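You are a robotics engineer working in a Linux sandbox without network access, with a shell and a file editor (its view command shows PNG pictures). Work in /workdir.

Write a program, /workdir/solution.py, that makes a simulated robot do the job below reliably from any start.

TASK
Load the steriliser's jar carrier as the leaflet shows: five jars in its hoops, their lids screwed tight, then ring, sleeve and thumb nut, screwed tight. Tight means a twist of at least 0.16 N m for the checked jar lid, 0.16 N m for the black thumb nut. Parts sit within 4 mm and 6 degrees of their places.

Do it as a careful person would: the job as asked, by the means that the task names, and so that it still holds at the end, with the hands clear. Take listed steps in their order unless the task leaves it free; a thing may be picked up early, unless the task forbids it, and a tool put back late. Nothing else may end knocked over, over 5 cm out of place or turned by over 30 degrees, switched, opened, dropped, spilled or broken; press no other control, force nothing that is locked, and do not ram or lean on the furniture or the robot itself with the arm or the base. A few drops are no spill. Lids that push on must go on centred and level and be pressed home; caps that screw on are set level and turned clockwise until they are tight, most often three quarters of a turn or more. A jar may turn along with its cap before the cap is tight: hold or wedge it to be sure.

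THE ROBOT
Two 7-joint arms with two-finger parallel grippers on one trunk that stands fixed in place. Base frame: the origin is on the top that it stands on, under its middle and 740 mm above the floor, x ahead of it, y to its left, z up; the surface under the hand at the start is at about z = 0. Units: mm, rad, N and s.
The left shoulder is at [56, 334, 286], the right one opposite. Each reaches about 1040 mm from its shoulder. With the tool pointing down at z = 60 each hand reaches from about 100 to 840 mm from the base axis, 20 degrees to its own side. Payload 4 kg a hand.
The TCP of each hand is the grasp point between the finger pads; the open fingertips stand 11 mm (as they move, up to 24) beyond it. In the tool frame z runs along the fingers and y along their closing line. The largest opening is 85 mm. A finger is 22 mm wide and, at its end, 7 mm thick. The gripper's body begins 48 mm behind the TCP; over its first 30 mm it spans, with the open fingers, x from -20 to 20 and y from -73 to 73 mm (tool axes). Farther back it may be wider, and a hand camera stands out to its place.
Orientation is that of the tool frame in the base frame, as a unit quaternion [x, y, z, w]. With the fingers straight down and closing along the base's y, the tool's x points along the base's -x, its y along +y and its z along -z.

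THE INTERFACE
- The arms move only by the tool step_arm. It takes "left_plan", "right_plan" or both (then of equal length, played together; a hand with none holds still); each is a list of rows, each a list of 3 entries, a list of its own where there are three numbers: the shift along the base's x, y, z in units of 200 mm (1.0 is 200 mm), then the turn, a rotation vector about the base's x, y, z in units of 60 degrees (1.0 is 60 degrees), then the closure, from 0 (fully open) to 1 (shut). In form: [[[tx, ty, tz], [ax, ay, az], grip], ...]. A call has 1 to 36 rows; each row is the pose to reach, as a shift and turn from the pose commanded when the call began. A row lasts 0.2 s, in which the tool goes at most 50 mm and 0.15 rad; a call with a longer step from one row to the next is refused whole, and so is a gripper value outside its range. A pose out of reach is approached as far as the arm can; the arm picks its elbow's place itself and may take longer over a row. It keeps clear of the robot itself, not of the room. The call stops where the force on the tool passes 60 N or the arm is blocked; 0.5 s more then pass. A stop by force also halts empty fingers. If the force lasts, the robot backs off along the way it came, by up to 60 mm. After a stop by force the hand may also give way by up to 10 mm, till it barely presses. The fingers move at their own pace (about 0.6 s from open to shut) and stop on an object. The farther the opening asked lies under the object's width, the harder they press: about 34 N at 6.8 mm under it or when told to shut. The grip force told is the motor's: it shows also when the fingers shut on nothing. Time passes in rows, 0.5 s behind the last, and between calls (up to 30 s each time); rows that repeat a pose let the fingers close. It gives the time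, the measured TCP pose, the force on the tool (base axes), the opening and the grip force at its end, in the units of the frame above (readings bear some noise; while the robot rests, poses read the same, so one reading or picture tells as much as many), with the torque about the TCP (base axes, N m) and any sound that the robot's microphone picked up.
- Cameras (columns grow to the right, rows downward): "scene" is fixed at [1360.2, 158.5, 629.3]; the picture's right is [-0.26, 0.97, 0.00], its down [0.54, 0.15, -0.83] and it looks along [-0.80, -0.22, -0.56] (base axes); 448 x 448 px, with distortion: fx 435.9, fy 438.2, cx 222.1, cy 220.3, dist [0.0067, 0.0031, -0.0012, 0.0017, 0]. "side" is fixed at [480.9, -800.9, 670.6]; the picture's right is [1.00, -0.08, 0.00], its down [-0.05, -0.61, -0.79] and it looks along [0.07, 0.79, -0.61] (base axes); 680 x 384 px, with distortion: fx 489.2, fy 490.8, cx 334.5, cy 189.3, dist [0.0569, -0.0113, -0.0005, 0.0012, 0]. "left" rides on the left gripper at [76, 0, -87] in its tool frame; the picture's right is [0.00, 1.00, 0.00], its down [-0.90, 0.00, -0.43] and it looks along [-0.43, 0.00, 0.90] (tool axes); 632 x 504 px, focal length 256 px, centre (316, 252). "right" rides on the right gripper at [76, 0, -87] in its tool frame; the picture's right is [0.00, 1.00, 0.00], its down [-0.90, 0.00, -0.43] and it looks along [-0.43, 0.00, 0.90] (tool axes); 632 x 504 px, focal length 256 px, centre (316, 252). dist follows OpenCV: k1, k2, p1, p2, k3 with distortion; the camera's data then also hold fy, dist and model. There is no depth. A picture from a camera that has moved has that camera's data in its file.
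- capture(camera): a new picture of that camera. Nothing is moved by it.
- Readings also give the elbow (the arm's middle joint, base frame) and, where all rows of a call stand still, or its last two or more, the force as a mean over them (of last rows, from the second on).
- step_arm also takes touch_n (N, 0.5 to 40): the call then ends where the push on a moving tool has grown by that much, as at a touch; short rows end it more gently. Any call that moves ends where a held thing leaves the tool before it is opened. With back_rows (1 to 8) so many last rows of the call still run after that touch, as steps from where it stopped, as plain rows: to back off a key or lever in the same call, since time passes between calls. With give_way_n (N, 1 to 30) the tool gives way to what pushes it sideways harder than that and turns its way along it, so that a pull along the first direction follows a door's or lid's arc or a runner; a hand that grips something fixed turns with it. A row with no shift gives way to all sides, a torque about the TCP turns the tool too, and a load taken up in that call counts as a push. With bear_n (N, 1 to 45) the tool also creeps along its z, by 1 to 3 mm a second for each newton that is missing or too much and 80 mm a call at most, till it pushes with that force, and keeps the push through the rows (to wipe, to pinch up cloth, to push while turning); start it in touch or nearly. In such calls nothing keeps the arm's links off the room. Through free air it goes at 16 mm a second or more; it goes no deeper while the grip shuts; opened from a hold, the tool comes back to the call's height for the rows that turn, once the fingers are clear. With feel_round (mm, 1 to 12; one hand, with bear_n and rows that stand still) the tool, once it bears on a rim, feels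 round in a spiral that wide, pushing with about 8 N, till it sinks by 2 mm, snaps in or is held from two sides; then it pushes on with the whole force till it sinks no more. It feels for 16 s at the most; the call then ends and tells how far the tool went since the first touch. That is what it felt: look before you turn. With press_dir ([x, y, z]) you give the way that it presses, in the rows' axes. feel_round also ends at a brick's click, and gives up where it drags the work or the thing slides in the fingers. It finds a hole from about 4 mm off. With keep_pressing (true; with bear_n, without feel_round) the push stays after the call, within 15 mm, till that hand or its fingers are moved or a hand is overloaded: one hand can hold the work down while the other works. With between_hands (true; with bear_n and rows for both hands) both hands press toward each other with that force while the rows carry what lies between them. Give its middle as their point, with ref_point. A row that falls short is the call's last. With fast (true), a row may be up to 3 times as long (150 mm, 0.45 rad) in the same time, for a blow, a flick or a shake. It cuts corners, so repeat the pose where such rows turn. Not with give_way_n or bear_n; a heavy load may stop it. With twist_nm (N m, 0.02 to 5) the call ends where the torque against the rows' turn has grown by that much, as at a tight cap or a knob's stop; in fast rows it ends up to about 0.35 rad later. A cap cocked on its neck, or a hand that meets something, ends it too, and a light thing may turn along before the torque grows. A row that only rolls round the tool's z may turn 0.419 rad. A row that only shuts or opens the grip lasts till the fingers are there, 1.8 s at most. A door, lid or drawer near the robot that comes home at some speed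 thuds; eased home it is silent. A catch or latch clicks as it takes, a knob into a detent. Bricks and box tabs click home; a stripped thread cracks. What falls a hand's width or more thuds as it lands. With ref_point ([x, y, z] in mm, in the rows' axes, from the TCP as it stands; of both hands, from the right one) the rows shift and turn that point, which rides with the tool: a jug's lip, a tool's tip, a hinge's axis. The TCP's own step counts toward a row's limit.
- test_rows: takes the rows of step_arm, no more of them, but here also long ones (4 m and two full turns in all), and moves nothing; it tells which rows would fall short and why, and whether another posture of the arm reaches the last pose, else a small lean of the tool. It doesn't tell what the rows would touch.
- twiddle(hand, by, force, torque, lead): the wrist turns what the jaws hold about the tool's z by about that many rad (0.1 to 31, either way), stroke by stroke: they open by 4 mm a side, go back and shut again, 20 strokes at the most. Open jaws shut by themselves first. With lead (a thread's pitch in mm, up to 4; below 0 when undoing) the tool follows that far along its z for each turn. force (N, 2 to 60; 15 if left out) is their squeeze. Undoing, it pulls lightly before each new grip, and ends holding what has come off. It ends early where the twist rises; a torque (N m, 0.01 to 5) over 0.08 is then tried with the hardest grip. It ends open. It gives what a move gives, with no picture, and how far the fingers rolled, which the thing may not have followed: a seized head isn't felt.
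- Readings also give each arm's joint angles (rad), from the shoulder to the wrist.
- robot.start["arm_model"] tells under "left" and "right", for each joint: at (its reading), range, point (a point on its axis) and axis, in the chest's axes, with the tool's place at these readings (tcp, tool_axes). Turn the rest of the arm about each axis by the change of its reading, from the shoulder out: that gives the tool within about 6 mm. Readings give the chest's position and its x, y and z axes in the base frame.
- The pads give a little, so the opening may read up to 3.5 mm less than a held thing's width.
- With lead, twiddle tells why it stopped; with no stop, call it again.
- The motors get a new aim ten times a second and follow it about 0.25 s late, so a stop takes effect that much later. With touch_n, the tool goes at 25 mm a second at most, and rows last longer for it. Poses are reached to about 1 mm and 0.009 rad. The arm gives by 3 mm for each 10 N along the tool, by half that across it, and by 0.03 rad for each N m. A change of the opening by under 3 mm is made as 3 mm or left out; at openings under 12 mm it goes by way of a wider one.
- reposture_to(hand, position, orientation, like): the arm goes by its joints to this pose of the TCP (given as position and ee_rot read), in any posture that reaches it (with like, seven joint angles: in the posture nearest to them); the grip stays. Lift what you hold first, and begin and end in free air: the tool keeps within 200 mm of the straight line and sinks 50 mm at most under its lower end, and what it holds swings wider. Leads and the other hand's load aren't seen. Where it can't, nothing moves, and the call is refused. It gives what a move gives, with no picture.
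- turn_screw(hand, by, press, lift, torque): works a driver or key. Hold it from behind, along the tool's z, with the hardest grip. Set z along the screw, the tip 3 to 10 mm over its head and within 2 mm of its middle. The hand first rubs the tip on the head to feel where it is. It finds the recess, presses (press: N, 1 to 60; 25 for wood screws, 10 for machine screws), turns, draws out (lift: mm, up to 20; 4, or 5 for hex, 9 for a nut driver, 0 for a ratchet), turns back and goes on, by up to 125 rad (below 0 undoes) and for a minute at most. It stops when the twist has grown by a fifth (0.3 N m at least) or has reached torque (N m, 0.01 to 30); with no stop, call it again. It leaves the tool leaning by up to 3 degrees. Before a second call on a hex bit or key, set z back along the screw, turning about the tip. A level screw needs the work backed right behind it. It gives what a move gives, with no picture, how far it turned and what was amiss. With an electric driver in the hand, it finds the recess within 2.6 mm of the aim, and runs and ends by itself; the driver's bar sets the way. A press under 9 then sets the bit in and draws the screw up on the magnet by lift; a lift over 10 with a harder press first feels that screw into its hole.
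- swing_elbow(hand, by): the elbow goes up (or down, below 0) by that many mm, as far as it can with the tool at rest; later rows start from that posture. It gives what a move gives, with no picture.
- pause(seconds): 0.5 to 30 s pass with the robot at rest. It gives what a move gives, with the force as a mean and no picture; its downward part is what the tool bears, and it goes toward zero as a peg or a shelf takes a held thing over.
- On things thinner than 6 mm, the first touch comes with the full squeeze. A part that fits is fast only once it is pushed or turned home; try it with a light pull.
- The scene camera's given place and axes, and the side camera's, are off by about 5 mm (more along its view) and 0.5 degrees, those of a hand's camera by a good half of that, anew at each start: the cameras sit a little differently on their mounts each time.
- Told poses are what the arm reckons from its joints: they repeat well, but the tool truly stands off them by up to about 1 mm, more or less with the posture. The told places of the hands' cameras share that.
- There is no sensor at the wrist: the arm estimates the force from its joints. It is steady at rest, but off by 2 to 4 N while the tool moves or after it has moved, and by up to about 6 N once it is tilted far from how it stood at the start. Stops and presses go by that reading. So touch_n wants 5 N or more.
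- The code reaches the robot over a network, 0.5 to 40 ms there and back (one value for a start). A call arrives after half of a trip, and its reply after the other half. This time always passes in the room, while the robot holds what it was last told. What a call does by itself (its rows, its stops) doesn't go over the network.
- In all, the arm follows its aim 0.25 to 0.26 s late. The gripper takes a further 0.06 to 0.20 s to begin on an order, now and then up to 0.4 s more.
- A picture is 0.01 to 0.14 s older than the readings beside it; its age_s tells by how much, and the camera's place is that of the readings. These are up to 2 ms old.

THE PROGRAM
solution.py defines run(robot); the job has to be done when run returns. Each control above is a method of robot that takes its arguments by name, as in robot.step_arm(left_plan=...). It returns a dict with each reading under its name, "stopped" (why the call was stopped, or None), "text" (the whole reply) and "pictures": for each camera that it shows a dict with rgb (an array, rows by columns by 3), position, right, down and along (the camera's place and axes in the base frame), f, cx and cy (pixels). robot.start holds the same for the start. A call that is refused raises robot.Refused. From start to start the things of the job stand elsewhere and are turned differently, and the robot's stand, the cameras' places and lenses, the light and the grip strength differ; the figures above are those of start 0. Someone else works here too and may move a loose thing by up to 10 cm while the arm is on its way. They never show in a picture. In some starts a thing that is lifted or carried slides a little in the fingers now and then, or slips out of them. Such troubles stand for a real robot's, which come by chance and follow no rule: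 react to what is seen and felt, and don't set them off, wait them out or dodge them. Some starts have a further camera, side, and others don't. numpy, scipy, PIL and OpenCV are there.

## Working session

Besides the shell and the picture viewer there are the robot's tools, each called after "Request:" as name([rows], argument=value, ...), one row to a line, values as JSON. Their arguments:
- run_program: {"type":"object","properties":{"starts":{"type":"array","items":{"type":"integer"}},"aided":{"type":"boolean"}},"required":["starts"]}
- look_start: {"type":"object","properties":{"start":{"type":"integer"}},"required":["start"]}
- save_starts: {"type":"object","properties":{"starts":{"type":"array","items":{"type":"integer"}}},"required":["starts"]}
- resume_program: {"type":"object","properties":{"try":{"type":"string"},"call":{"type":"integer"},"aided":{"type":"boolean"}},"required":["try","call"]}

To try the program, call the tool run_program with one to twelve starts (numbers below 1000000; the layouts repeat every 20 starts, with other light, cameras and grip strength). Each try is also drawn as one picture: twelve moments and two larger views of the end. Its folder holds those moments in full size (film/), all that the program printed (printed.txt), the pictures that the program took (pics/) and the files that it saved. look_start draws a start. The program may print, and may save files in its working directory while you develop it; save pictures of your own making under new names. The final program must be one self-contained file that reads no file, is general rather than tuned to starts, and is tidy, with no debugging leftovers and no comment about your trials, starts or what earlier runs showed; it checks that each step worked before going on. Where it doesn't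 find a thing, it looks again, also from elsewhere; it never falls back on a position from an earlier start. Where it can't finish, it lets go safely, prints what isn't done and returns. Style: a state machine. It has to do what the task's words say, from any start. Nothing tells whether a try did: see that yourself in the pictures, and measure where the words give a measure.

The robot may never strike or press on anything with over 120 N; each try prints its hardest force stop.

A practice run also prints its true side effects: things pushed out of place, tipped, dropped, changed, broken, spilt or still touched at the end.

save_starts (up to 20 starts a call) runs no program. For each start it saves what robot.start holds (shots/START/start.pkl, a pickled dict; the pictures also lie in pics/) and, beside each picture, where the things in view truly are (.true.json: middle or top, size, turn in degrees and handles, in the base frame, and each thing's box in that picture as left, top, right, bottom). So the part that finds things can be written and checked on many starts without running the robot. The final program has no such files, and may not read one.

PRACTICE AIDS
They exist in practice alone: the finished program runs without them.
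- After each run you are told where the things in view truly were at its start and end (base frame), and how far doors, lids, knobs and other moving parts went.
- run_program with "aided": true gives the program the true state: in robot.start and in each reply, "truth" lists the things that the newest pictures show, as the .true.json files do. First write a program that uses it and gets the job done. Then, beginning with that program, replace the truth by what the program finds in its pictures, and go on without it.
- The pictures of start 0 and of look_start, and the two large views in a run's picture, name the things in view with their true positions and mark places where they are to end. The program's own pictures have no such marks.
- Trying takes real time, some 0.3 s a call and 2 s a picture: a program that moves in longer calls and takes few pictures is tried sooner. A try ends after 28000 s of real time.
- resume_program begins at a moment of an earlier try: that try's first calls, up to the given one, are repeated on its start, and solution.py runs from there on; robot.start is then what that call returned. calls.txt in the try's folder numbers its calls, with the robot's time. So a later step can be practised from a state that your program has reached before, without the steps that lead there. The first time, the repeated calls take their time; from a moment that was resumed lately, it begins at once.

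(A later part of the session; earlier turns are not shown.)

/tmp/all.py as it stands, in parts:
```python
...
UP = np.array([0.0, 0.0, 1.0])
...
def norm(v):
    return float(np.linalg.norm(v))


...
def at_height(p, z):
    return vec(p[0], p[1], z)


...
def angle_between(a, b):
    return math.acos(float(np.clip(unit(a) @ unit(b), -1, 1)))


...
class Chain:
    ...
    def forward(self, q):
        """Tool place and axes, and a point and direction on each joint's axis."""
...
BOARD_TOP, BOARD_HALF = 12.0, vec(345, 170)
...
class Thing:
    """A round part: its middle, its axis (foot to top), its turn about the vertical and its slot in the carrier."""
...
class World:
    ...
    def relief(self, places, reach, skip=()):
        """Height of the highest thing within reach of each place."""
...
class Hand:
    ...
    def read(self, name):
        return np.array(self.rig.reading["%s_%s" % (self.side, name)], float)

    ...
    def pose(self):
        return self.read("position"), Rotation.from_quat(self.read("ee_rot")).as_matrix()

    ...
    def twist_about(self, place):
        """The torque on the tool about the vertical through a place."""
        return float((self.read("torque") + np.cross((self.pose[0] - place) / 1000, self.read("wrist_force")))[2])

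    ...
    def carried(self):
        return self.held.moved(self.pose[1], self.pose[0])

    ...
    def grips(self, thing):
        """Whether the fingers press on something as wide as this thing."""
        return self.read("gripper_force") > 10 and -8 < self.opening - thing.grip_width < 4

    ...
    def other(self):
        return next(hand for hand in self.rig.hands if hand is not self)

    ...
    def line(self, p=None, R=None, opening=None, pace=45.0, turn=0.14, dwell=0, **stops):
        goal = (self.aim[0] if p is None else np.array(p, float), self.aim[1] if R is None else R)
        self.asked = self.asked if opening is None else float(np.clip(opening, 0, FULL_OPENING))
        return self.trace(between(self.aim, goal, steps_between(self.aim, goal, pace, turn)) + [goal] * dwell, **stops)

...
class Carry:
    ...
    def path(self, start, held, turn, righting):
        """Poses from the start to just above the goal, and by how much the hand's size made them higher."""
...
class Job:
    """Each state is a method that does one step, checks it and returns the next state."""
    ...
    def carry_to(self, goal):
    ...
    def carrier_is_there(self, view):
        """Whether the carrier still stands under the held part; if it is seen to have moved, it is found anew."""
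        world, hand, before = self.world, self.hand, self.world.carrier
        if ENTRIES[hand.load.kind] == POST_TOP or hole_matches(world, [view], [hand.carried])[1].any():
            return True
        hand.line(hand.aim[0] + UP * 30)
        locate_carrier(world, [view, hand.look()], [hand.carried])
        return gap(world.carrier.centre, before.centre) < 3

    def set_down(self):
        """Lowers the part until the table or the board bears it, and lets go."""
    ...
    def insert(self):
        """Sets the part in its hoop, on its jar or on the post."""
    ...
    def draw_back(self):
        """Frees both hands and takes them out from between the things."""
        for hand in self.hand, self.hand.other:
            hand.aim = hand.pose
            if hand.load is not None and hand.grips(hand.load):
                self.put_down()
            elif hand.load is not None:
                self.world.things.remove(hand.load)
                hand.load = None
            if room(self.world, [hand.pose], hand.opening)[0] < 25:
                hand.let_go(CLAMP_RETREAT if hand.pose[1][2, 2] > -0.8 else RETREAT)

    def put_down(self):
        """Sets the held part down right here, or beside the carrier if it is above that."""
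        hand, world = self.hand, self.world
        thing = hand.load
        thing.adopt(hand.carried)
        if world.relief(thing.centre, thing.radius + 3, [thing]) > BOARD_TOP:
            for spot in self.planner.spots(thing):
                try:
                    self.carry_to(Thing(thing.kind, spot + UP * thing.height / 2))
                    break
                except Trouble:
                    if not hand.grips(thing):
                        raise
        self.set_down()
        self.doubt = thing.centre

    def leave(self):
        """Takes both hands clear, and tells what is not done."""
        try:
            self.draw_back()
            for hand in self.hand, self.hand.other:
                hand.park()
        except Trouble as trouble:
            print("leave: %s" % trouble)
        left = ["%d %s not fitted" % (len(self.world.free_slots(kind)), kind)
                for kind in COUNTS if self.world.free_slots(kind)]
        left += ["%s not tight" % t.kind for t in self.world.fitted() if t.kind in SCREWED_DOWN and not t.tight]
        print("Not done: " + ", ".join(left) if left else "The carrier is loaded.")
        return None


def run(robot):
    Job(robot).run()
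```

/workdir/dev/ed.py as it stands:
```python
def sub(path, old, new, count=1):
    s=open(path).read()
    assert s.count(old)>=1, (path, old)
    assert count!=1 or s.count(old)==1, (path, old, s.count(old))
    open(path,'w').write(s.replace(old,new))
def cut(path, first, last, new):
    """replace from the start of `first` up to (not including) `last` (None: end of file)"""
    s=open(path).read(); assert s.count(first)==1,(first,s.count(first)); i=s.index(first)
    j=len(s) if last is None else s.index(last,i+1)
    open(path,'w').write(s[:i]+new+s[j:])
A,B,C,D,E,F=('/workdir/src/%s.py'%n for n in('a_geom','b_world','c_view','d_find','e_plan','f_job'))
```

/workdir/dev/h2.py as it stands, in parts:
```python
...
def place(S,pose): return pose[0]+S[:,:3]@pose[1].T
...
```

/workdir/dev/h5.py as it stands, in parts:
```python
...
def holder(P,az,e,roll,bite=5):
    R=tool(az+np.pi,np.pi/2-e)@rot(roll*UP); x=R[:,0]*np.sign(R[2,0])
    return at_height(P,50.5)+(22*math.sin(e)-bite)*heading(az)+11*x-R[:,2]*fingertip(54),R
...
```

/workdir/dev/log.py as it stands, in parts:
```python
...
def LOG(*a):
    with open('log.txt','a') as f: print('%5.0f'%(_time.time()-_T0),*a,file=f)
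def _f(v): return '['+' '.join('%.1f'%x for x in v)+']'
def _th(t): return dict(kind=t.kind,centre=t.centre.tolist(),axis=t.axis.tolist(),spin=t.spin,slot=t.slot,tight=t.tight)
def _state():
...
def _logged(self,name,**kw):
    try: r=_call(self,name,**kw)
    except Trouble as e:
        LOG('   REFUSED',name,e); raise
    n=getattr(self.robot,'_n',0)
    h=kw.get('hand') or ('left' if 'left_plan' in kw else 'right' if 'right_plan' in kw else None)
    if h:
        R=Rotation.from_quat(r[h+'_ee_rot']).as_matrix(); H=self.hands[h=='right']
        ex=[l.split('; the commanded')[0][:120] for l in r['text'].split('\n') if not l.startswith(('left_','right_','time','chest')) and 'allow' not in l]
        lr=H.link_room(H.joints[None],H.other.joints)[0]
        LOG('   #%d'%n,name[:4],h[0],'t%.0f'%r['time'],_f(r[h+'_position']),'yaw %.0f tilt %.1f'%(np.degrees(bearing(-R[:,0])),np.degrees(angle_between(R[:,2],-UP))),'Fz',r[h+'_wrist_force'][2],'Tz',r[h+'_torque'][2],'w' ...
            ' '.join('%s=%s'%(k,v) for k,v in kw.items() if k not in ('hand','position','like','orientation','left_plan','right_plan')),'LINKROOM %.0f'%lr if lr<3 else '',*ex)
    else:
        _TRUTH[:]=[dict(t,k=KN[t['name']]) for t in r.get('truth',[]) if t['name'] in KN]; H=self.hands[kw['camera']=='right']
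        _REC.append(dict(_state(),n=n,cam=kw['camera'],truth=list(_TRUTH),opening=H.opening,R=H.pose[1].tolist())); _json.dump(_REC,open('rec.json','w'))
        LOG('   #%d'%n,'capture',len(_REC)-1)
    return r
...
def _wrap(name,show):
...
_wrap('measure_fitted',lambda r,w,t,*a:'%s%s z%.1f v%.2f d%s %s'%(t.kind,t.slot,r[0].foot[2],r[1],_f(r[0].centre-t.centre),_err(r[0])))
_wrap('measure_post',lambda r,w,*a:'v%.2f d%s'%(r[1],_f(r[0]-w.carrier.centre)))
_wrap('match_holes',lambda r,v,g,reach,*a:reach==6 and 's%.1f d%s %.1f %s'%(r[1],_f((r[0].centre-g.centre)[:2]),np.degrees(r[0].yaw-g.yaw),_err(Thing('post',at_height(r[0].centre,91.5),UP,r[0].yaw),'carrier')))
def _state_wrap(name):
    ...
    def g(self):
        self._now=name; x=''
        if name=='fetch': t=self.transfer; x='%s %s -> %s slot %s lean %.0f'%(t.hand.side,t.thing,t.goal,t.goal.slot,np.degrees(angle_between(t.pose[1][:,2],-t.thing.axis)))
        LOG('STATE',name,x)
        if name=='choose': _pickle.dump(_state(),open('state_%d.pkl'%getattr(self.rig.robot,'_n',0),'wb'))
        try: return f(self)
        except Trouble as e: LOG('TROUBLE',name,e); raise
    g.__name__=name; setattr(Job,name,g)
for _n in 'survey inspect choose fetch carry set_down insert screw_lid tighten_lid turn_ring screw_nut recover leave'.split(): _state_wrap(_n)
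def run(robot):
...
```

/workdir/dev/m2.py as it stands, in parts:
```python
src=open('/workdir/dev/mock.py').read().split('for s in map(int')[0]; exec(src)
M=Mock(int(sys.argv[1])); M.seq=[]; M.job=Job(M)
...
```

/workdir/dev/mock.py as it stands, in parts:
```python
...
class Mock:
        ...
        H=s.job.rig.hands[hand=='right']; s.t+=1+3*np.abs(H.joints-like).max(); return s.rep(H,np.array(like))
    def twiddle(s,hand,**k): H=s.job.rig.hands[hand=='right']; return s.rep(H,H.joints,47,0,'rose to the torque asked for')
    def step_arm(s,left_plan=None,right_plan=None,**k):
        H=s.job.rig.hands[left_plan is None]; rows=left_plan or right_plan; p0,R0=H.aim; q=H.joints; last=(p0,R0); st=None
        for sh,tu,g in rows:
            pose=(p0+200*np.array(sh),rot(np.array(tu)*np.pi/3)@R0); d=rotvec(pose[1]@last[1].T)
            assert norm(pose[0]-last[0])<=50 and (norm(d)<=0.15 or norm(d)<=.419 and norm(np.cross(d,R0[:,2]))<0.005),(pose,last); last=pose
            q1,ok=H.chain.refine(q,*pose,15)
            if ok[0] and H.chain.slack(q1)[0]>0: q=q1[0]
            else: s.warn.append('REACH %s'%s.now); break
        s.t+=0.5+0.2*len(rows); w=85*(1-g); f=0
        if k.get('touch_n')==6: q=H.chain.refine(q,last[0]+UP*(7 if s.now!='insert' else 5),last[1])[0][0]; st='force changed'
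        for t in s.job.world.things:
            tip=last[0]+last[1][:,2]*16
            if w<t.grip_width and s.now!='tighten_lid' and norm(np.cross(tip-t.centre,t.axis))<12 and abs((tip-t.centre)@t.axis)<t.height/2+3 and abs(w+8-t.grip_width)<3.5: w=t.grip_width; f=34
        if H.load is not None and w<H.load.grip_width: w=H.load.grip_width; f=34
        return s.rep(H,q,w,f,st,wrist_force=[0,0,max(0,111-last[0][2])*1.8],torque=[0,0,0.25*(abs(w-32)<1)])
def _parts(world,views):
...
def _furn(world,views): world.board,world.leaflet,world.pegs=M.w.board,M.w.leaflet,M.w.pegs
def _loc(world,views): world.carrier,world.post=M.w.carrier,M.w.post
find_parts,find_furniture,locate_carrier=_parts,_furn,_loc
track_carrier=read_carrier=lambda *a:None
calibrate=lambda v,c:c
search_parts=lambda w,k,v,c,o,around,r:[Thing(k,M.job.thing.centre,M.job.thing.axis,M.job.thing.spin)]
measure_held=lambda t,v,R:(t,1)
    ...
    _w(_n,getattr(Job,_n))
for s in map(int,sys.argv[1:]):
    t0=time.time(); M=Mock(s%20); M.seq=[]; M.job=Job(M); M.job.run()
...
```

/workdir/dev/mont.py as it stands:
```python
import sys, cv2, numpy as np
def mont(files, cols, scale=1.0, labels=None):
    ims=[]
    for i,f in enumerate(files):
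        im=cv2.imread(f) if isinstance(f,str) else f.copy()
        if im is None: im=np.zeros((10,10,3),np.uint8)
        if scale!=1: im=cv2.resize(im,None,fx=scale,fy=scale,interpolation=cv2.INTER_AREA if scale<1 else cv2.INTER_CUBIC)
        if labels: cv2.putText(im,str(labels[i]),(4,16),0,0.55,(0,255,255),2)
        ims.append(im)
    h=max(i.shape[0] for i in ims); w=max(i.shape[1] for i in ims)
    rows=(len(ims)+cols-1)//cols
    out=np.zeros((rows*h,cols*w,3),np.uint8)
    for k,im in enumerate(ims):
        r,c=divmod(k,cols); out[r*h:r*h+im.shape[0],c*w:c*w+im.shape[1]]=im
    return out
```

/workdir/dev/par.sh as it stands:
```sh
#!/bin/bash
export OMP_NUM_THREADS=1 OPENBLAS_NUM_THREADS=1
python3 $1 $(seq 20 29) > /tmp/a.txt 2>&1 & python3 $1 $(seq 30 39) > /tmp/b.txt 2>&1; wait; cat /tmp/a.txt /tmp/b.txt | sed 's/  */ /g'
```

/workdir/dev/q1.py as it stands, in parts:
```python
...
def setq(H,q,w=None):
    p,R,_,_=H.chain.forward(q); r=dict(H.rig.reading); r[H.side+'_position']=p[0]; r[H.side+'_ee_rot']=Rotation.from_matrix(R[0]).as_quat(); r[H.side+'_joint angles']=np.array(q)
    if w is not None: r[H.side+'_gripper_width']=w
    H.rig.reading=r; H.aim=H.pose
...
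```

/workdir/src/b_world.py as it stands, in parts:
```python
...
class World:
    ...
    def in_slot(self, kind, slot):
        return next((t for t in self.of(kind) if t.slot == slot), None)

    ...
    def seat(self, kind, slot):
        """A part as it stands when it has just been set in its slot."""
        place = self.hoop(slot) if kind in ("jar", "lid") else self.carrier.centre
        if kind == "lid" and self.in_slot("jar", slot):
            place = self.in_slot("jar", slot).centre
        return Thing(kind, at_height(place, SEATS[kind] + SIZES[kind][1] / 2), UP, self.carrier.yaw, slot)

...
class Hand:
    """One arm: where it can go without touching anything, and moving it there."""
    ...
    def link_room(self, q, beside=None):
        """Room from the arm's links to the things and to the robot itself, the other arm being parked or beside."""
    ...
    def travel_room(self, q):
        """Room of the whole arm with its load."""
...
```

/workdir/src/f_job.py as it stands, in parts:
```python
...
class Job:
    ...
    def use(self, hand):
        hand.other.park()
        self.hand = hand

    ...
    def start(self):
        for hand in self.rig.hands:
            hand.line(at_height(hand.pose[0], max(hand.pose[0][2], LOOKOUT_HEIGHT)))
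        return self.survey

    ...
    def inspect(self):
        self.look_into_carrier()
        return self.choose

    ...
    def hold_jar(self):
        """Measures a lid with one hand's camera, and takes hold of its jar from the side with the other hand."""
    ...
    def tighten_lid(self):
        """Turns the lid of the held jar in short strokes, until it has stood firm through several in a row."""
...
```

```bash
cd /workdir; python3 - <<'EOF'
exec(open('/workdir/dev/ed.py').read())
sub(F,'hand.line(hand.aim[0] + UP * 30)','hand.line(hand.aim[0] + UP * 60)')
cut(F,'    def put_down(self):','    def leave(self):','''    def put_down(self):
        """Sets the held part down where it was taken from, or else on another free place."""
        hand, thing = self.hand, self.hand.load
        spots = self.planner.spots(thing)
        if thing.tilt < 0.07:
            spots.insert(0, thing.foot)
        elif not hand.carried.tilt < 0.3 and self.world.relief(hand.carried.centre, 45, [thing]) <= BOARD_TOP:
            spots = []
        for spot in spots:
            try:
                self.carry_to(Thing(thing.kind, spot + UP * thing.height / 2))
                break
            except Trouble:
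                if not hand.grips(thing):
                    break
        if hand.grips(thing):
            self.set_down()
        self.doubt = hand.pose[0]

''')
sub(F,'''            if hand.load is not None and hand.grips(hand.load):
                self.put_down()
            elif hand.load is not None:
''','''            if hand.load is not None and hand.grips(hand.load):
                self.put_down()
            if hand.load is not None:
''')
L='/workdir/dev/log.py'
sub(L,"screw_lid tighten_lid turn_ring","screw_lid back_off hold_jar tighten_lid turn_ring")
sub(L,"""_wrap('measure_post',lambda r,w,*a:'v%.2f d%s'%(r[1],_f(r[0]-w.carrier.centre)))
""","")
sub(L,"Thing('post',at_height(r[0].centre,91.5)","Thing('nut',at_height(r[0].centre,91.5)")
sub(L,"tight=t.tight)","tight=t.tight,screwed=t.screwed)")
sub(L,"""        LOG('STATE',name,x)
""","""        if name=='tighten_lid': c=self.clamp; x='holder %s rise %.0f lean %.0f sweep %.0f'%(c.holder.side,np.degrees(c.rise),np.degrees(angle_between(c.axes[1][:,2],-UP)),np.degrees(c.sweep))
        LOG('STATE',name,x)
""")
sub(L,"""'LINKROOM %.0f'%lr if lr<3 else '',""","""'LINKROOM %.0f'%lr if lr<3 and getattr(_JOB[0],'_now','') not in('hold_jar','tighten_lid') else '','DQ %.2f'%np.abs(H.joints-kw['like']).max() if 'like' in kw and np.abs(H.joints-kw['like']).max()>.12 else '',
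            'TW %.2f %.2f'%(H.twist_about(_JOB[0].thing.centre),H.other.twist_about(_JOB[0].thing.centre)) if getattr(_JOB[0],'_now','')=='tighten_lid' else '','Fxy %s'%_f(r[h+'_wrist_force'][:2]) if norm(r[h+'_wrist_force'][:2])>7 else '',""")
sub(L,"h=kw.get('hand') or ('left' if 'left_plan' in kw else 'right' if 'right_plan' in kw else None)","h=kw.get('hand') or ('left' if 'left_plan' in kw else 'right' if 'right_plan' in kw else _JOB[0].hand.side if name=='pause' else None)")
sub(L,"def run(robot):","""_isd=Job.is_down
def _is_down(self,thing,opening,allowed):
    r=_isd(self,thing,opening,allowed); LOG('  is_down',thing.kind,r); return r
Job.is_down=_is_down
def run(robot):""")
EOF
cat > dev/undef.py <<'EOF'
import ast,sys,builtins,symtable,re
src=open(sys.argv[1]).read(); t=symtable.symtable(src,'x','exec'); g={s.get_name() for s in t.get_symbols() if s.is_assigned() or s.is_imported() or s.is_namespace()}|set(dir(builtins)); used=set()
def walk(tb):
    for s in tb.get_symbols():
        if s.is_referenced() and (s.is_global() or tb.get_type()=='module'):
            used.add(s.get_name())
            if s.get_name() not in g: print('UNDEFINED',s.get_name(),'in',tb.get_name())
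        if tb.get_type()=='function' and s.is_local() and not s.is_referenced() and not s.is_parameter() and s.get_name()!='_' and not any(s.get_name() in [x.get_name() for x in c.get_symbols()] for c in tb.get_children()): print('unused local',s.get_name(),tb.get_name())
    for c in tb.get_children(): walk(c)
walk(t); print('unused globals',g-used-set(dir(builtins)))
tree=ast.parse(src); attrs={n.attr for n in ast.walk(tree) if isinstance(n,ast.Attribute) and isinstance(n.ctx,ast.Load)}
defs={f.name for c in tree.body if isinstance(c,ast.ClassDef) for f in c.body if isinstance(f,ast.FunctionDef)}|{n.attr for n in ast.walk(tree) if isinstance(n,ast.Attribute) and isinstance(n.ctx,ast.Store)}
print('unused attrs',{d for d in defs-attrs if not d.startswith('__')})
own={n.attr for n in ast.walk(tree) if isinstance(n,ast.Attribute) and isinstance(n.ctx,ast.Load) and re.search(r'(^|\.)(self|hand|world|thing|lid|clamp|holder|turner|planner|transfer|rig|view)$',ast.unparse(n.value))}
print('undefined attrs',own-defs)
EOF
cat src/*.py > /tmp/all.py; python3 dev/undef.py /tmp/all.py;  awk 'length>120{print FILENAME": "FNR}' src/*.py
python3 - <<'EOF'
exec(open('/workdir/dev/ed.py').read())
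M='/workdir/dev/mock.py'
sub(M,"world.carrier,world.post=M.w.carrier,M.w.post","world.carrier=M.w.carrier")
sub(M,"track_carrier=read_carrier=lambda *a:None","track_carrier=read_carrier=lambda *a:None\ncarrier_shows=lambda *a:True\nmeasure_fitted=lambda w,t,v:(t,1)")
sub(M,"screw_lid tighten_lid turn_ring","screw_lid back_off hold_jar tighten_lid turn_ring")
sub(M,"(7 if s.now!='insert' else 5)","(7 if s.now in('insert','set_down') else 6)")
sub(M,"if w<t.grip_width and s.now!='tighten_lid' and norm(np.cross(tip-t.centre,t.axis))<12 and abs((tip-t.centre)@t.axis)<t.height/2+3 and abs(w+8-t.grip_width)<3.5:","if w<t.grip_width and norm(np.cross(tip-t.centre,t.axis))<15 and abs((tip-t.centre)@t.axis)<t.height/2+3 and abs(w+8-t.grip_width)<3.5:")
sub(M,"wrist_force=[0,0,max(0,111-last[0][2])*1.8],torque=[0,0,0.25*(abs(w-32)<1)]","wrist_force=[0,0,0],torque=[0,0,0.5*(f>0 and H is s.job.hand)]")
sub(M,"    def twiddle(","    def pause(s,seconds): return {'stopped':None}\n    def twiddle(")
EOF
time dev/par.sh dev/mock.py
```

```text
UNDEFINED self in top
unused local outer hand_spheres
unused local inner hand_spheres
unused local elbow link_spheres
unused local wrist link_spheres
unused local foot link_spheres
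unused local turn between
unused local grip trace
unused local p trace
unused local R trace
unused local level route
unused local path pieces
unused local y beside_fingers
unused local tip beside_fingers
unused local centre beside
unused local axis beside
unused local radius beside
unused local half beside
unused local holes misses
unused local lens in_sight
unused local sights candidates
unused local least search_parts
unused local shell path
unused local ways clamp
unused local slant clamp
unused local shoulder laying
unused local yaw hover_over
unused globals {'run', 'Outline'}
unused attrs {'value', 'on_level'}
undefined attrs set()
hold_jar: the left arm has no free way
survey: the left arm has no free way
survey: the left arm has no free way
survey: the left arm has no free way
survey: the left arm has no free way
survey: the left arm has no free way
survey: the left arm has no free way
The carrier is loaded.
0 sim 978 calls 545 cpu 39 transfers 18 troubles 7 []
hold_jar: the left arm has no free way
survey: the left arm has no free way
survey: the left arm has no free way
survey: the left arm has no free way
survey: the left arm has no free way
survey: the left arm has no free way
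survey: the left arm has no free way
survey: the left arm has no free way
survey: the left arm has no free way
survey: the right arm has no free way
survey: the left arm has no free way
survey: the right arm has no free way
survey: the right arm has no free way
survey: the right arm has no free way
survey: the right arm has no free way
survey: the right arm has no free way
survey: the right arm has no free way
survey: the right arm has no free way
survey: the right arm has no free way
survey: the right arm has no free way
survey: the right arm has no free way
survey: the right arm has no free way
survey: the right arm has no free way
survey: the right arm has no free way
survey: the right arm has no free way
survey: the right arm has no free way
survey: the right arm has no free way
survey: the right arm has no free way
survey: the right arm has no free way
survey: the right arm has no free way
Not done: 1 ring not fitted, 1 sleeve not fitted, 1 nut not fitted, lid not tight, lid not tight, lid not tight
1 sim 677 calls 393 cpu 38 transfers 12 troubles 30 []
The carrier is loaded.
2 sim 774 calls 454 cpu 31 transfers 13 troubles 0 []
hold_jar: the left arm has no free way
survey: the left arm has no free way
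survey: the left arm has no free way
survey: the left arm has no free way
survey: the left arm has no free way
survey: the left arm has no free way
survey: the left arm has no free way
survey: the left arm has no free way
The carrier is loaded.
3 sim 923 calls 536 cpu 43 transfers 17 troubles 8 []
hold_jar: the left arm has no free way
survey: the left arm has no free way
survey: the left arm has no free way
survey: the left arm has no free way
survey: the left arm has no free way
survey: the left arm has no free way
survey: the left arm has no free way
survey: the left arm has no free way
The carrier is loaded.
4 sim 954 calls 540 cpu 45 transfers 17 troubles 8 []
hold_jar: the left arm has no free way
The carrier is loaded.
5 sim 972 calls 521 cpu 29 transfers 17 troubles 1 []
The carrier is loaded.
6 sim 841 calls 491 cpu 53 transfers 15 troubles 0 []
hold_jar: the left arm has no free way
survey: the left arm has no free way
survey: the left arm has no free way
survey: the left arm has no free way
survey: the left arm has no free way
survey: the left arm has no free way
survey: the left arm has no free way
survey: the left arm has no free way
survey: the left arm has no free way
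survey: the right arm has no free way
survey: the left arm has no free way
survey: the right arm has no free way
survey: the right arm has no free way
survey: the right arm has no free way
survey: the right arm has no free way
survey: the right arm has no free way
survey: the right arm has no free way
survey: the right arm has no free way
survey: the right arm has no free way
survey: the right arm has no free way
survey: the right arm has no free way
survey: the right arm has no free way
survey: the right arm has no free way
survey: the right arm has no free way
survey: the right arm has no free way
survey: the right arm has no free way
survey: the right arm has no free way
survey: the right arm has no free way
survey: the right arm has no free way
survey: the right arm has no free way
Not done: 1 ring not fitted, 1 sleeve not fitted, 1 nut not fitted, lid not tight, lid not tight, lid not tight, lid not tight
7 sim 582 calls 347 cpu 40 transfers 11 troubles 30 []
hold_jar: the left arm has no free way
survey: the left arm has no free way
survey: the left arm has no free way
survey: the left arm has no free way
survey: the left arm has no free way
survey: the left arm has no free way
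survey: the left arm has no free way
survey: the left arm has no free way
survey: the left arm has no free way
The carrier is loaded.
8 sim 1008 calls 561 cpu 48 transfers 19 troubles 9 []
The carrier is loaded.
9 sim 863 calls 519 cpu 46 transfers 18 troubles 0 []
hold_jar: the left arm has no free way
survey: the left arm has no free way
survey: the left arm has no free way
survey: the left arm has no free way
survey: the left arm has no free way
survey: the left arm has no free way
survey: the left arm has no free way
survey: the left arm has no free way
survey: the left arm has no free way
The carrier is loaded.
10 sim 1009 calls 563 cpu 42 transfers 19 troubles 9 []
hold_jar: the left arm has no free way
survey: the left arm has no free way
survey: the left arm has no free way
survey: the left arm has no free way
survey: the left arm has no free way
survey: the left arm has no free way
survey: the left arm has no free way
The carrier is loaded.
11 sim 954 calls 541 cpu 42 transfers 17 troubles 7 []
The carrier is loaded.
12 sim 843 calls 483 cpu 34 transfers 14 troubles 0 []
hold_jar: the right arm has no free way
survey: the left arm has no free way
The carrier is loaded.
13 sim 886 calls 483 cpu 25 transfers 14 troubles 2 []
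hold_jar: the left arm has no free way
survey: the left arm has no free way
survey: the left arm has no free way
survey: the left arm has no free way
survey: the left arm has no free way
survey: the left arm has no free way
survey: the left arm has no free way
survey: the left arm has no free way
The carrier is loaded.
14 sim 965 calls 543 cpu 44 transfers 17 troubles 8 []
The carrier is loaded.
15 sim 822 calls 491 cpu 26 transfers 15 troubles 0 []
The carrier is loaded.
16 sim 928 calls 525 cpu 29 transfers 18 troubles 0 []
hold_jar: the left arm has no free way
survey: the left arm has no free way
survey: the left arm has no free way
survey: the left arm has no free way
survey: the left arm has no free way
survey: the left arm has no free way
survey: the left arm has no free way
survey: the left arm has no free way
The carrier is loaded.
17 sim 963 calls 553 cpu 42 transfers 19 troubles 8 []
hold_jar: the left arm has no free way
survey: the left arm has no free way
survey: the left arm has no free way
survey: the left arm has no free way
survey: the left arm has no free way
survey: the left arm has no free way
survey: the left arm has no free way
survey: the left arm has no free way
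The carrier is loaded.
18 sim 1030 calls 576 cpu 52 transfers 21 troubles 8 []
The carrier is loaded.
19 sim 880 calls 511 cpu 33 transfers 17 troubles 0 []
real	6m52.700s
user	12m51.042s
sys	0m5.532s
```

```bash
cd /workdir; python3 - <<'EOF'
exec(open('/workdir/dev/ed.py').read())
M='/workdir/dev/mock.py'
cut(M,"for s in map(int,sys.argv[1:]):",None,'''import collections,io,contextlib
if __name__=='__main__':
  for s in map(int,sys.argv[1:]):
    t0=time.time(); M=Mock(s%20); M.seq=[]; M.job=Job(M); out=io.StringIO()
    with contextlib.redirect_stdout(out): M.job.run()
    msgs=collections.Counter(l for l in out.getvalue().split('\\n') if l and 'is loaded' not in l)
    print(s%20,'sim %.0f cpu %.0f tr %d'%(M.t,time.time()-t0,M.job.transfers),M.warn[:3] or '',dict(msgs) or '',flush=True)
''')
EOF
cat > dev/h7.py <<'EOF'
exec(open('/workdir/dev/mock.py').read().split("if __name__=='__main__':\n  for s")[0])
np.set_printoptions(precision=2,suppress=True,linewidth=200)
_tr=Hand.travel
def tr(self,goal):
    try: _tr(self,goal)
    except Trouble:
        ends=np.array([self.joints,goal]); print(self.side,'park' if goal is self.parked else 'go','room',self.travel_room(ends),self.link_room(ends,self.other.joints),'p',self.chain.forward(ends)[0].round().tolist(),'q',ends.round(2).tolist(),'other',self.other.pose[0].round(),self.other.joints); raise KeyboardInterrupt
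Hand.travel=tr
for s in map(int,sys.argv[1:]):
    M=Mock(s%20); M.seq=[]; M.job=j=Job(M); w=j.world=M.w; j.rig.world=j.planner.world=w
    for H in j.rig.hands: H.world=w; setq(H,H.parked)
    w.things=[t for t in w.things if t.kind not in('jar','lid')]
    for k in range(5): w.things.append(w.seat('jar',k))
    order=np.random.default_rng(s).permutation(5)
    for k in order: l=w.seat('lid',k); l.centre[2]=83; l.screwed=True; w.things.append(l)
    try:
        for k in order: j.thing=w.in_slot('lid',k); j.hold_jar(); j.tighten_lid()
        j.inspect(); j.use(j.hand.other); print(s,'ok %.0f'%M.t,M.warn)
    except (KeyboardInterrupt,Trouble) as e: print(s,'slot',k,e)
EOF
python3 dev/h7.py 0 1 5 13
```

```text
0 ok 257 []
left park room [ 31.6  114.22] [ 31.6  114.22] p [[378.0, -30.0, 90.0], [300.0, 520.0, 400.0]] q [[1.45, 1.17, 0.0, 1.52, 1.08, 1.53, -2.74], [-0.67, -0.02, 0.0, 1.58, 0.0, 1.58, -1.87]] other [481.  31. 202.] [ 0.75  0.66  0.08  1.26 -0.05  1.23 -0.41]
1 slot 2 
left go room [24.49 21.62] [34.5  21.62] p [[494.0, -51.0, 202.0], [264.0, -113.0, 90.0]] q [[1.15, 0.85, 0.95, 1.17, -0.66, 1.43, -2.21], [1.57, 1.22, -0.27, 1.44, 1.22, 1.74, -2.78]] other [ 300. -520.  400.] [-0.67 -0.02  0.    1.58  0.    1.58 -1.87]
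5 slot 1 
13 ok 270 []
```

```bash
cd /workdir; python3 - <<'EOF'
import json,glob,collections
KN={'small rillettes jar','checked jar lid','clamping ring','wooden sleeve','black thumb nut','jar carrier','leaflet','jar board'}
for s in range(20):
    T={}
    for f in glob.glob('shots/%d/pics/*.true.json'%s):
        d=json.load(open(f)); d=d if isinstance(d,list) else d.get('things',d)
        for t in d:
            if t['name'] not in KN: T[t['name']+str(t.get('centre'))]=t
    print(s,'; '.join('%s %s z%s'%(t['name'],[round(x) for x in (t.get('centre') or t.get('top'))[:2]],t.get('foot_top_z')) for t in T.values())[:330])
EOF
python3 - <<'EOF'
import pickle
s=pickle.load(open('/workdir/shots/0/start.pkl','rb')); print(s['arm_model']['left']['range'])
EOF
```

```text
0 
1 
2 
3 
4 
5 
6 
7 
8 
9 
10 
11 
12 
13 
14 
15 
16 
17 
18 
19 
[[-3.05433, 3.05433], [-2.19911, 2.19911], [-3.05433, 3.05433], [0.03491, 2.53073], [-3.05433, 3.05433], [-2.04204, 2.04204], [-3.05433, 3.05433]]
```

```bash
cd /workdir; python3 - <<'EOF'
import json,glob,collections
KN={'small rillettes jar','checked jar lid','clamping ring','wooden sleeve','black thumb nut','jar carrier','leaflet','jar board'}
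for d in sorted(glob.glob('runs/02[1-4]_start*'),key=lambda d:int(d.split('start')[1])%20):
    T={}
    for r in json.load(open(d+'/rec.json')):
        for t in r['truth']:
            if t['name'] not in KN: T[t['name']]=t
    if T: print(d[5:],'; '.join('%s %s z%s'%(t['name'],[round(x) for x in (t.get('centre') or t.get('top'))[:2]],t.get('foot_top_z')) for t in T.values())[:300])
EOF
python3 - <<'EOF'
import sys; sys.path.insert(0,'/workdir/dev')
from mont import *
cv2.imwrite('/workdir/v/m.png',mont(['/workdir/shots/%d/pics/000_scene.png'%s for s in (0,2,4,5,9,13,17,18)],4,0.8,labels=(0,2,4,5,9,13,17,18)))
EOF
```

```text
022_start20 cheese mill [178, 723] z[110.0, 379.0]; cheese dish [116, 661] z[110.0, 171.0]; nutcracker lever [324, 829] zNone
021_start21 cheese mill crank [249, 804] zNone; cheese mill [249, 794] z[110.0, 379.0]
022_start23 cheese mill crank [214, 768] zNone; cheese mill [214, 759] z[110.0, 379.0]; cheese mill presser [230, 760] zNone; cheese mill lid [215, 775] zNone
022_start24 cheese mill presser [194, 725] zNone; cheese mill lid [179, 740] zNone
022_start25 cheese mill [143, 688] z[110.0, 379.0]; cheese dish [81, 626] z[110.0, 171.0]
022_start27 cheese mill [178, 723] z[110.0, 379.0]; cheese dish [116, 661] z[110.0, 171.0]; nutcracker lever [324, 829] zNone
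022_start28 cheese dish [116, 661] z[110.0, 171.0]; spinner lid [-76, 556] zNone
022_start29 spinner crank [-26, -674] zNone; spinner lid [-62, -641] zNone
023_start30 cheese mill presser [194, 725] zNone; cheese mill lid [179, 740] zNone
023_start31 cheese mill presser [194, 725] zNone; cheese mill lid [179, 740] zNone
023_start36 cheese mill crank [178, 733] zNone; cheese mill [178, 723] z[110.0, 379.0]
023_start37 cheese mill [214, 759] z[110.0, 379.0]; cheese dish [152, 697] z[110.0, 171.0]; cheese mill presser [229, 760] zNone; cheese mill lid [214, 775] zNone
021_start38 cheese mill [143, 759] z[110.0, 379.0]; nutcracker lever [288, 864] zNone; cheese mill crank [143, 769] zNone
023_start39 cheese mill [178, 723] z[110.0, 379.0]; nutcracker lever [324, 829] zNone; cheese mill crank [178, 733] zNone
```

View /workdir/v/m.png

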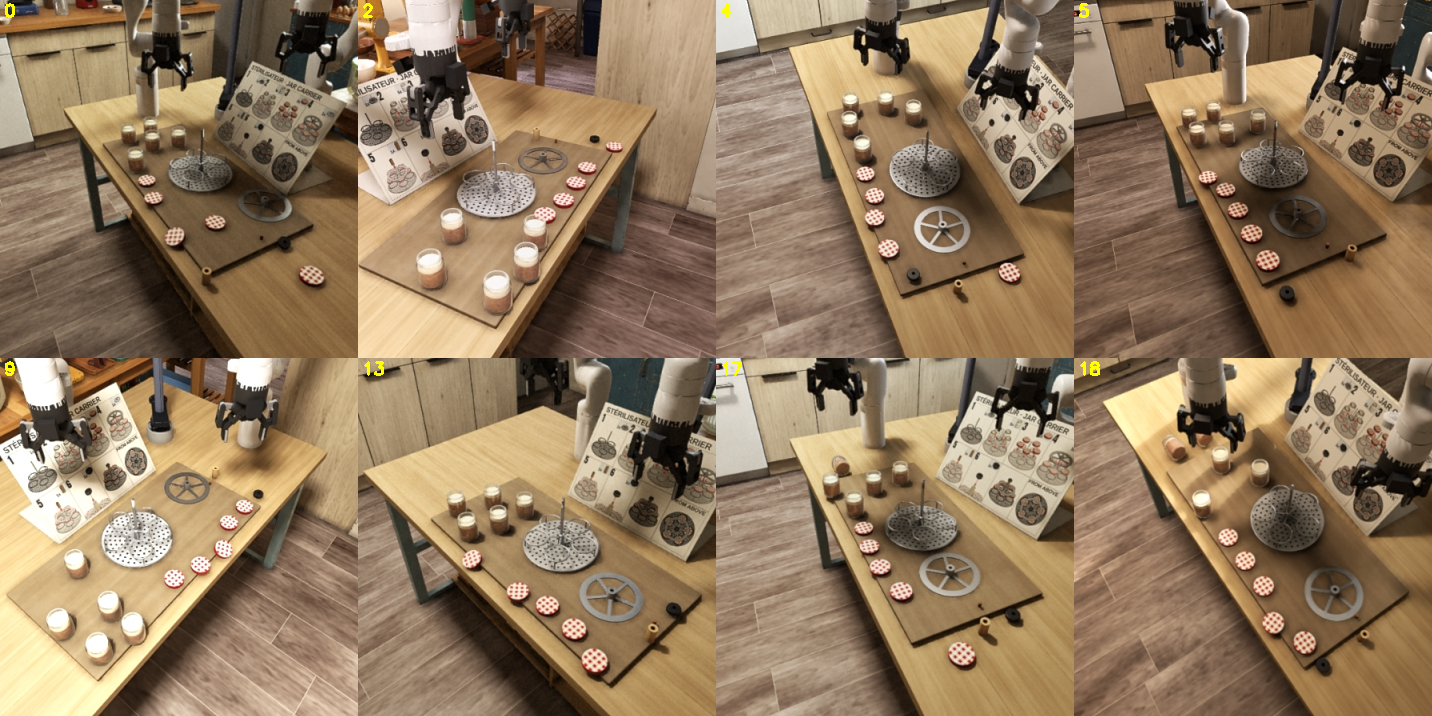

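```bash
cd /workdir && wc -l src/*.py && cat src/a_geom.py
```

```text
   162 src/a_geom.py
   540 src/b_world.py
   201 src/c_view.py
   450 src/d_find.py
   322 src/e_plan.py
   475 src/f_job.py
  2150 total
import itertools
import math

import cv2
import numpy as np
from scipy import ndimage, sparse
from scipy.optimize import least_squares
from scipy.sparse.csgraph import dijkstra
from scipy.spatial.transform import Rotation

# ---------------------------------------------------------------- geometry

UP = np.array([0.0, 0.0, 1.0])
FINGERS_DOWN = np.diag([-1.0, 1.0, -1.0])
LENS = np.array([76.0, 0.0, -87.0])
LENS_AXES = np.array([[0, -0.9022, -0.4313], [1, 0, 0], [0, -0.4313, 0.9022]])


def vec(*values):
    return np.array(values, float)


def unit(v):
    return np.asarray(v, float) / max(np.linalg.norm(v), 1e-12)


def norm(v):
    return float(np.linalg.norm(v))


def rot(rotvec):
    return Rotation.from_rotvec(rotvec).as_matrix()


def rotvec(matrix):
    return Rotation.from_matrix(matrix).as_rotvec()


def heading(angle):
    return vec(math.cos(angle), math.sin(angle), 0)


def bearing(v):
    return math.atan2(v[1], v[0])


def wrap(angle):
    return (angle + np.pi) % (2 * np.pi) - np.pi


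def at_height(p, z):
    return vec(p[0], p[1], z)


def gap(a, b):
    """Distance between two places as seen from above."""
    return math.hypot(a[0] - b[0], a[1] - b[1])


def angle_between(a, b):
    return math.acos(float(np.clip(unit(a) @ unit(b), -1, 1)))


def swing(a, b):
    """The smallest rotation that takes direction a to direction b."""
    axis = np.cross(a, b)
    if norm(axis) < 1e-9:
        return np.eye(3) if np.dot(a, b) > 0 else rot(np.pi * across(a)[0])
    return rot(unit(axis) * angle_between(a, b))


def across(axis):
    """Two unit vectors at right angles to an axis and to each other."""
    u = unit(np.cross(axis, UP if abs(unit(axis)[2]) < 0.9 else vec(0, -1, 0)))
    return u, np.cross(unit(axis), u)


def tool(yaw, pitch=0.0):
    """Fingers down with the camera looking along yaw; pitch lifts the fingertips that way."""
    return rot(yaw * UP) @ rot(vec(0, -pitch, 0)) @ FINGERS_DOWN


def skew(v):
    return np.array([[0, -v[2], v[1]], [v[2], 0, -v[0]], [-v[1], v[0], 0]], float)


class Chain:
    """Kinematics of one seven-joint arm, for many postures at once."""

    def __init__(self, model, chest):
        self.low, self.high = np.array(model["range"]).T
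        self.axes = np.array([unit(a) for a in model["axis"]])
        self.points = np.array(model["point"]) + chest
        self.tcp = np.array(model["tcp"]) + chest
        self.frame = Rotation.from_matrix(np.array(model["tool_axes"]).T).as_matrix()
        p, R, points, axes = self.forward(-np.array(model["at"]))
        self.tcp, self.frame, self.points, self.axes = p[0], R[0], points[0], axes[0]
        self.shoulder = at_height(self.points[0], self.points[1][2])
        self.upper, self.fore = np.diff(self.points[[1, 3, 5], 2])
        self.hand = self.tcp[2] - self.points[5][2]
        self.signs = np.sign(self.axes.sum(1))

    def forward(self, q):
        """Tool place and axes, and a point and direction on each joint's axis."""
        q = np.atleast_2d(q)
        R, t = np.tile(np.eye(3), (len(q), 1, 1)), np.zeros((len(q), 3))
        points, axes = np.empty((len(q), 7, 3)), np.empty((len(q), 7, 3))
        sin, cos = np.sin(q)[:, :, None, None], np.cos(q)[:, :, None, None]
        for i in range(7):
            points[:, i], axes[:, i] = R @ self.points[i] + t, R @ self.axes[i]
            K = skew(self.axes[i])
            R = R @ (np.eye(3) + sin[:, i] * K + (1 - cos[:, i]) * (K @ K))
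            t = points[:, i] - R @ self.points[i]
        return R @ self.tcp + t, R @ self.frame, points, axes

    def refine(self, q, p, R, rounds=8):
        """The postures nearest to q that reach the pose, and which of them truly do."""
        q = np.atleast_2d(q).copy()
        for i in range(rounds + 1):
            tcp, frame, points, axes = self.forward(q)
            turn = Rotation.from_matrix(R @ frame.transpose(0, 2, 1)).as_rotvec()
            miss = np.hstack([(p - tcp) / 300, turn])
            good = np.abs(miss).max(1) < 2e-4
            if good.all() or i == rounds:
                break
            J = np.concatenate([np.cross(axes, tcp[:, None] - points) / 300, axes], axis=2)
            step = (J @ np.linalg.solve(J.transpose(0, 2, 1) @ J + 1e-5 * np.eye(6), miss[..., None]))[..., 0]
            q += step * np.minimum(1, 0.5 / np.maximum(np.abs(step).max(1, keepdims=True), 1e-9))
        return q, good

    def slack(self, q):
        """How far the nearest joint is from its end."""
        return np.minimum(q - self.low, self.high - q).min(-1)

    def postures(self, p, R, swivels=np.radians(np.arange(-90, 91, 15))):
        """Postures that reach the pose, with the elbow swung to several places."""
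        reach = p - self.hand * R[:, 2] - self.shoulder
        d = norm(reach)
        if not 235 < d < self.upper + self.fore - 4:
            return np.empty((0, 7))
        line = reach / d
        high = unit(UP - line[2] * line)
        along = (d * d + self.upper ** 2 - self.fore ** 2) / (2 * d)
        out = math.sqrt(self.upper ** 2 - along ** 2)
        upper = (along * line + out * (np.cos(swivels)[:, None] * high
                                       + np.sin(swivels)[:, None] * np.cross(line, high))) / self.upper
        fore = (reach - self.upper * upper) / self.fore
        hinge = np.cross(upper, fore)
        hinge /= np.linalg.norm(hinge, axis=1, keepdims=True)
        first = euler_zyz(np.stack([np.cross(hinge, upper), hinge, upper], axis=2))
        last = euler_zyz(np.stack([np.cross(hinge, fore), hinge, fore], axis=1) @ R @ self.frame.T)
        bend = np.arccos(np.clip((upper * fore).sum(1), -1, 1))
        q = np.column_stack([first, bend, last])
        leaning_back = q * vec(1, -1, 1, 1, 1, 1, 1) + vec(np.pi, 0, np.pi, 0, 0, 0, 0)
        q = np.where((np.abs(q[:, 2]) > 2.4)[:, None], leaning_back, q)
        q, good = self.refine(wrap(q * self.signs), p, R)
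        return q[good & (self.slack(q) > 0.04)]


def euler_zyz(R):
    return np.column_stack([np.arctan2(R[:, 1, 2], R[:, 0, 2]), np.arccos(np.clip(R[:, 2, 2], -1, 1)),
                            np.arctan2(R[:, 2, 1], -R[:, 2, 0])])
```

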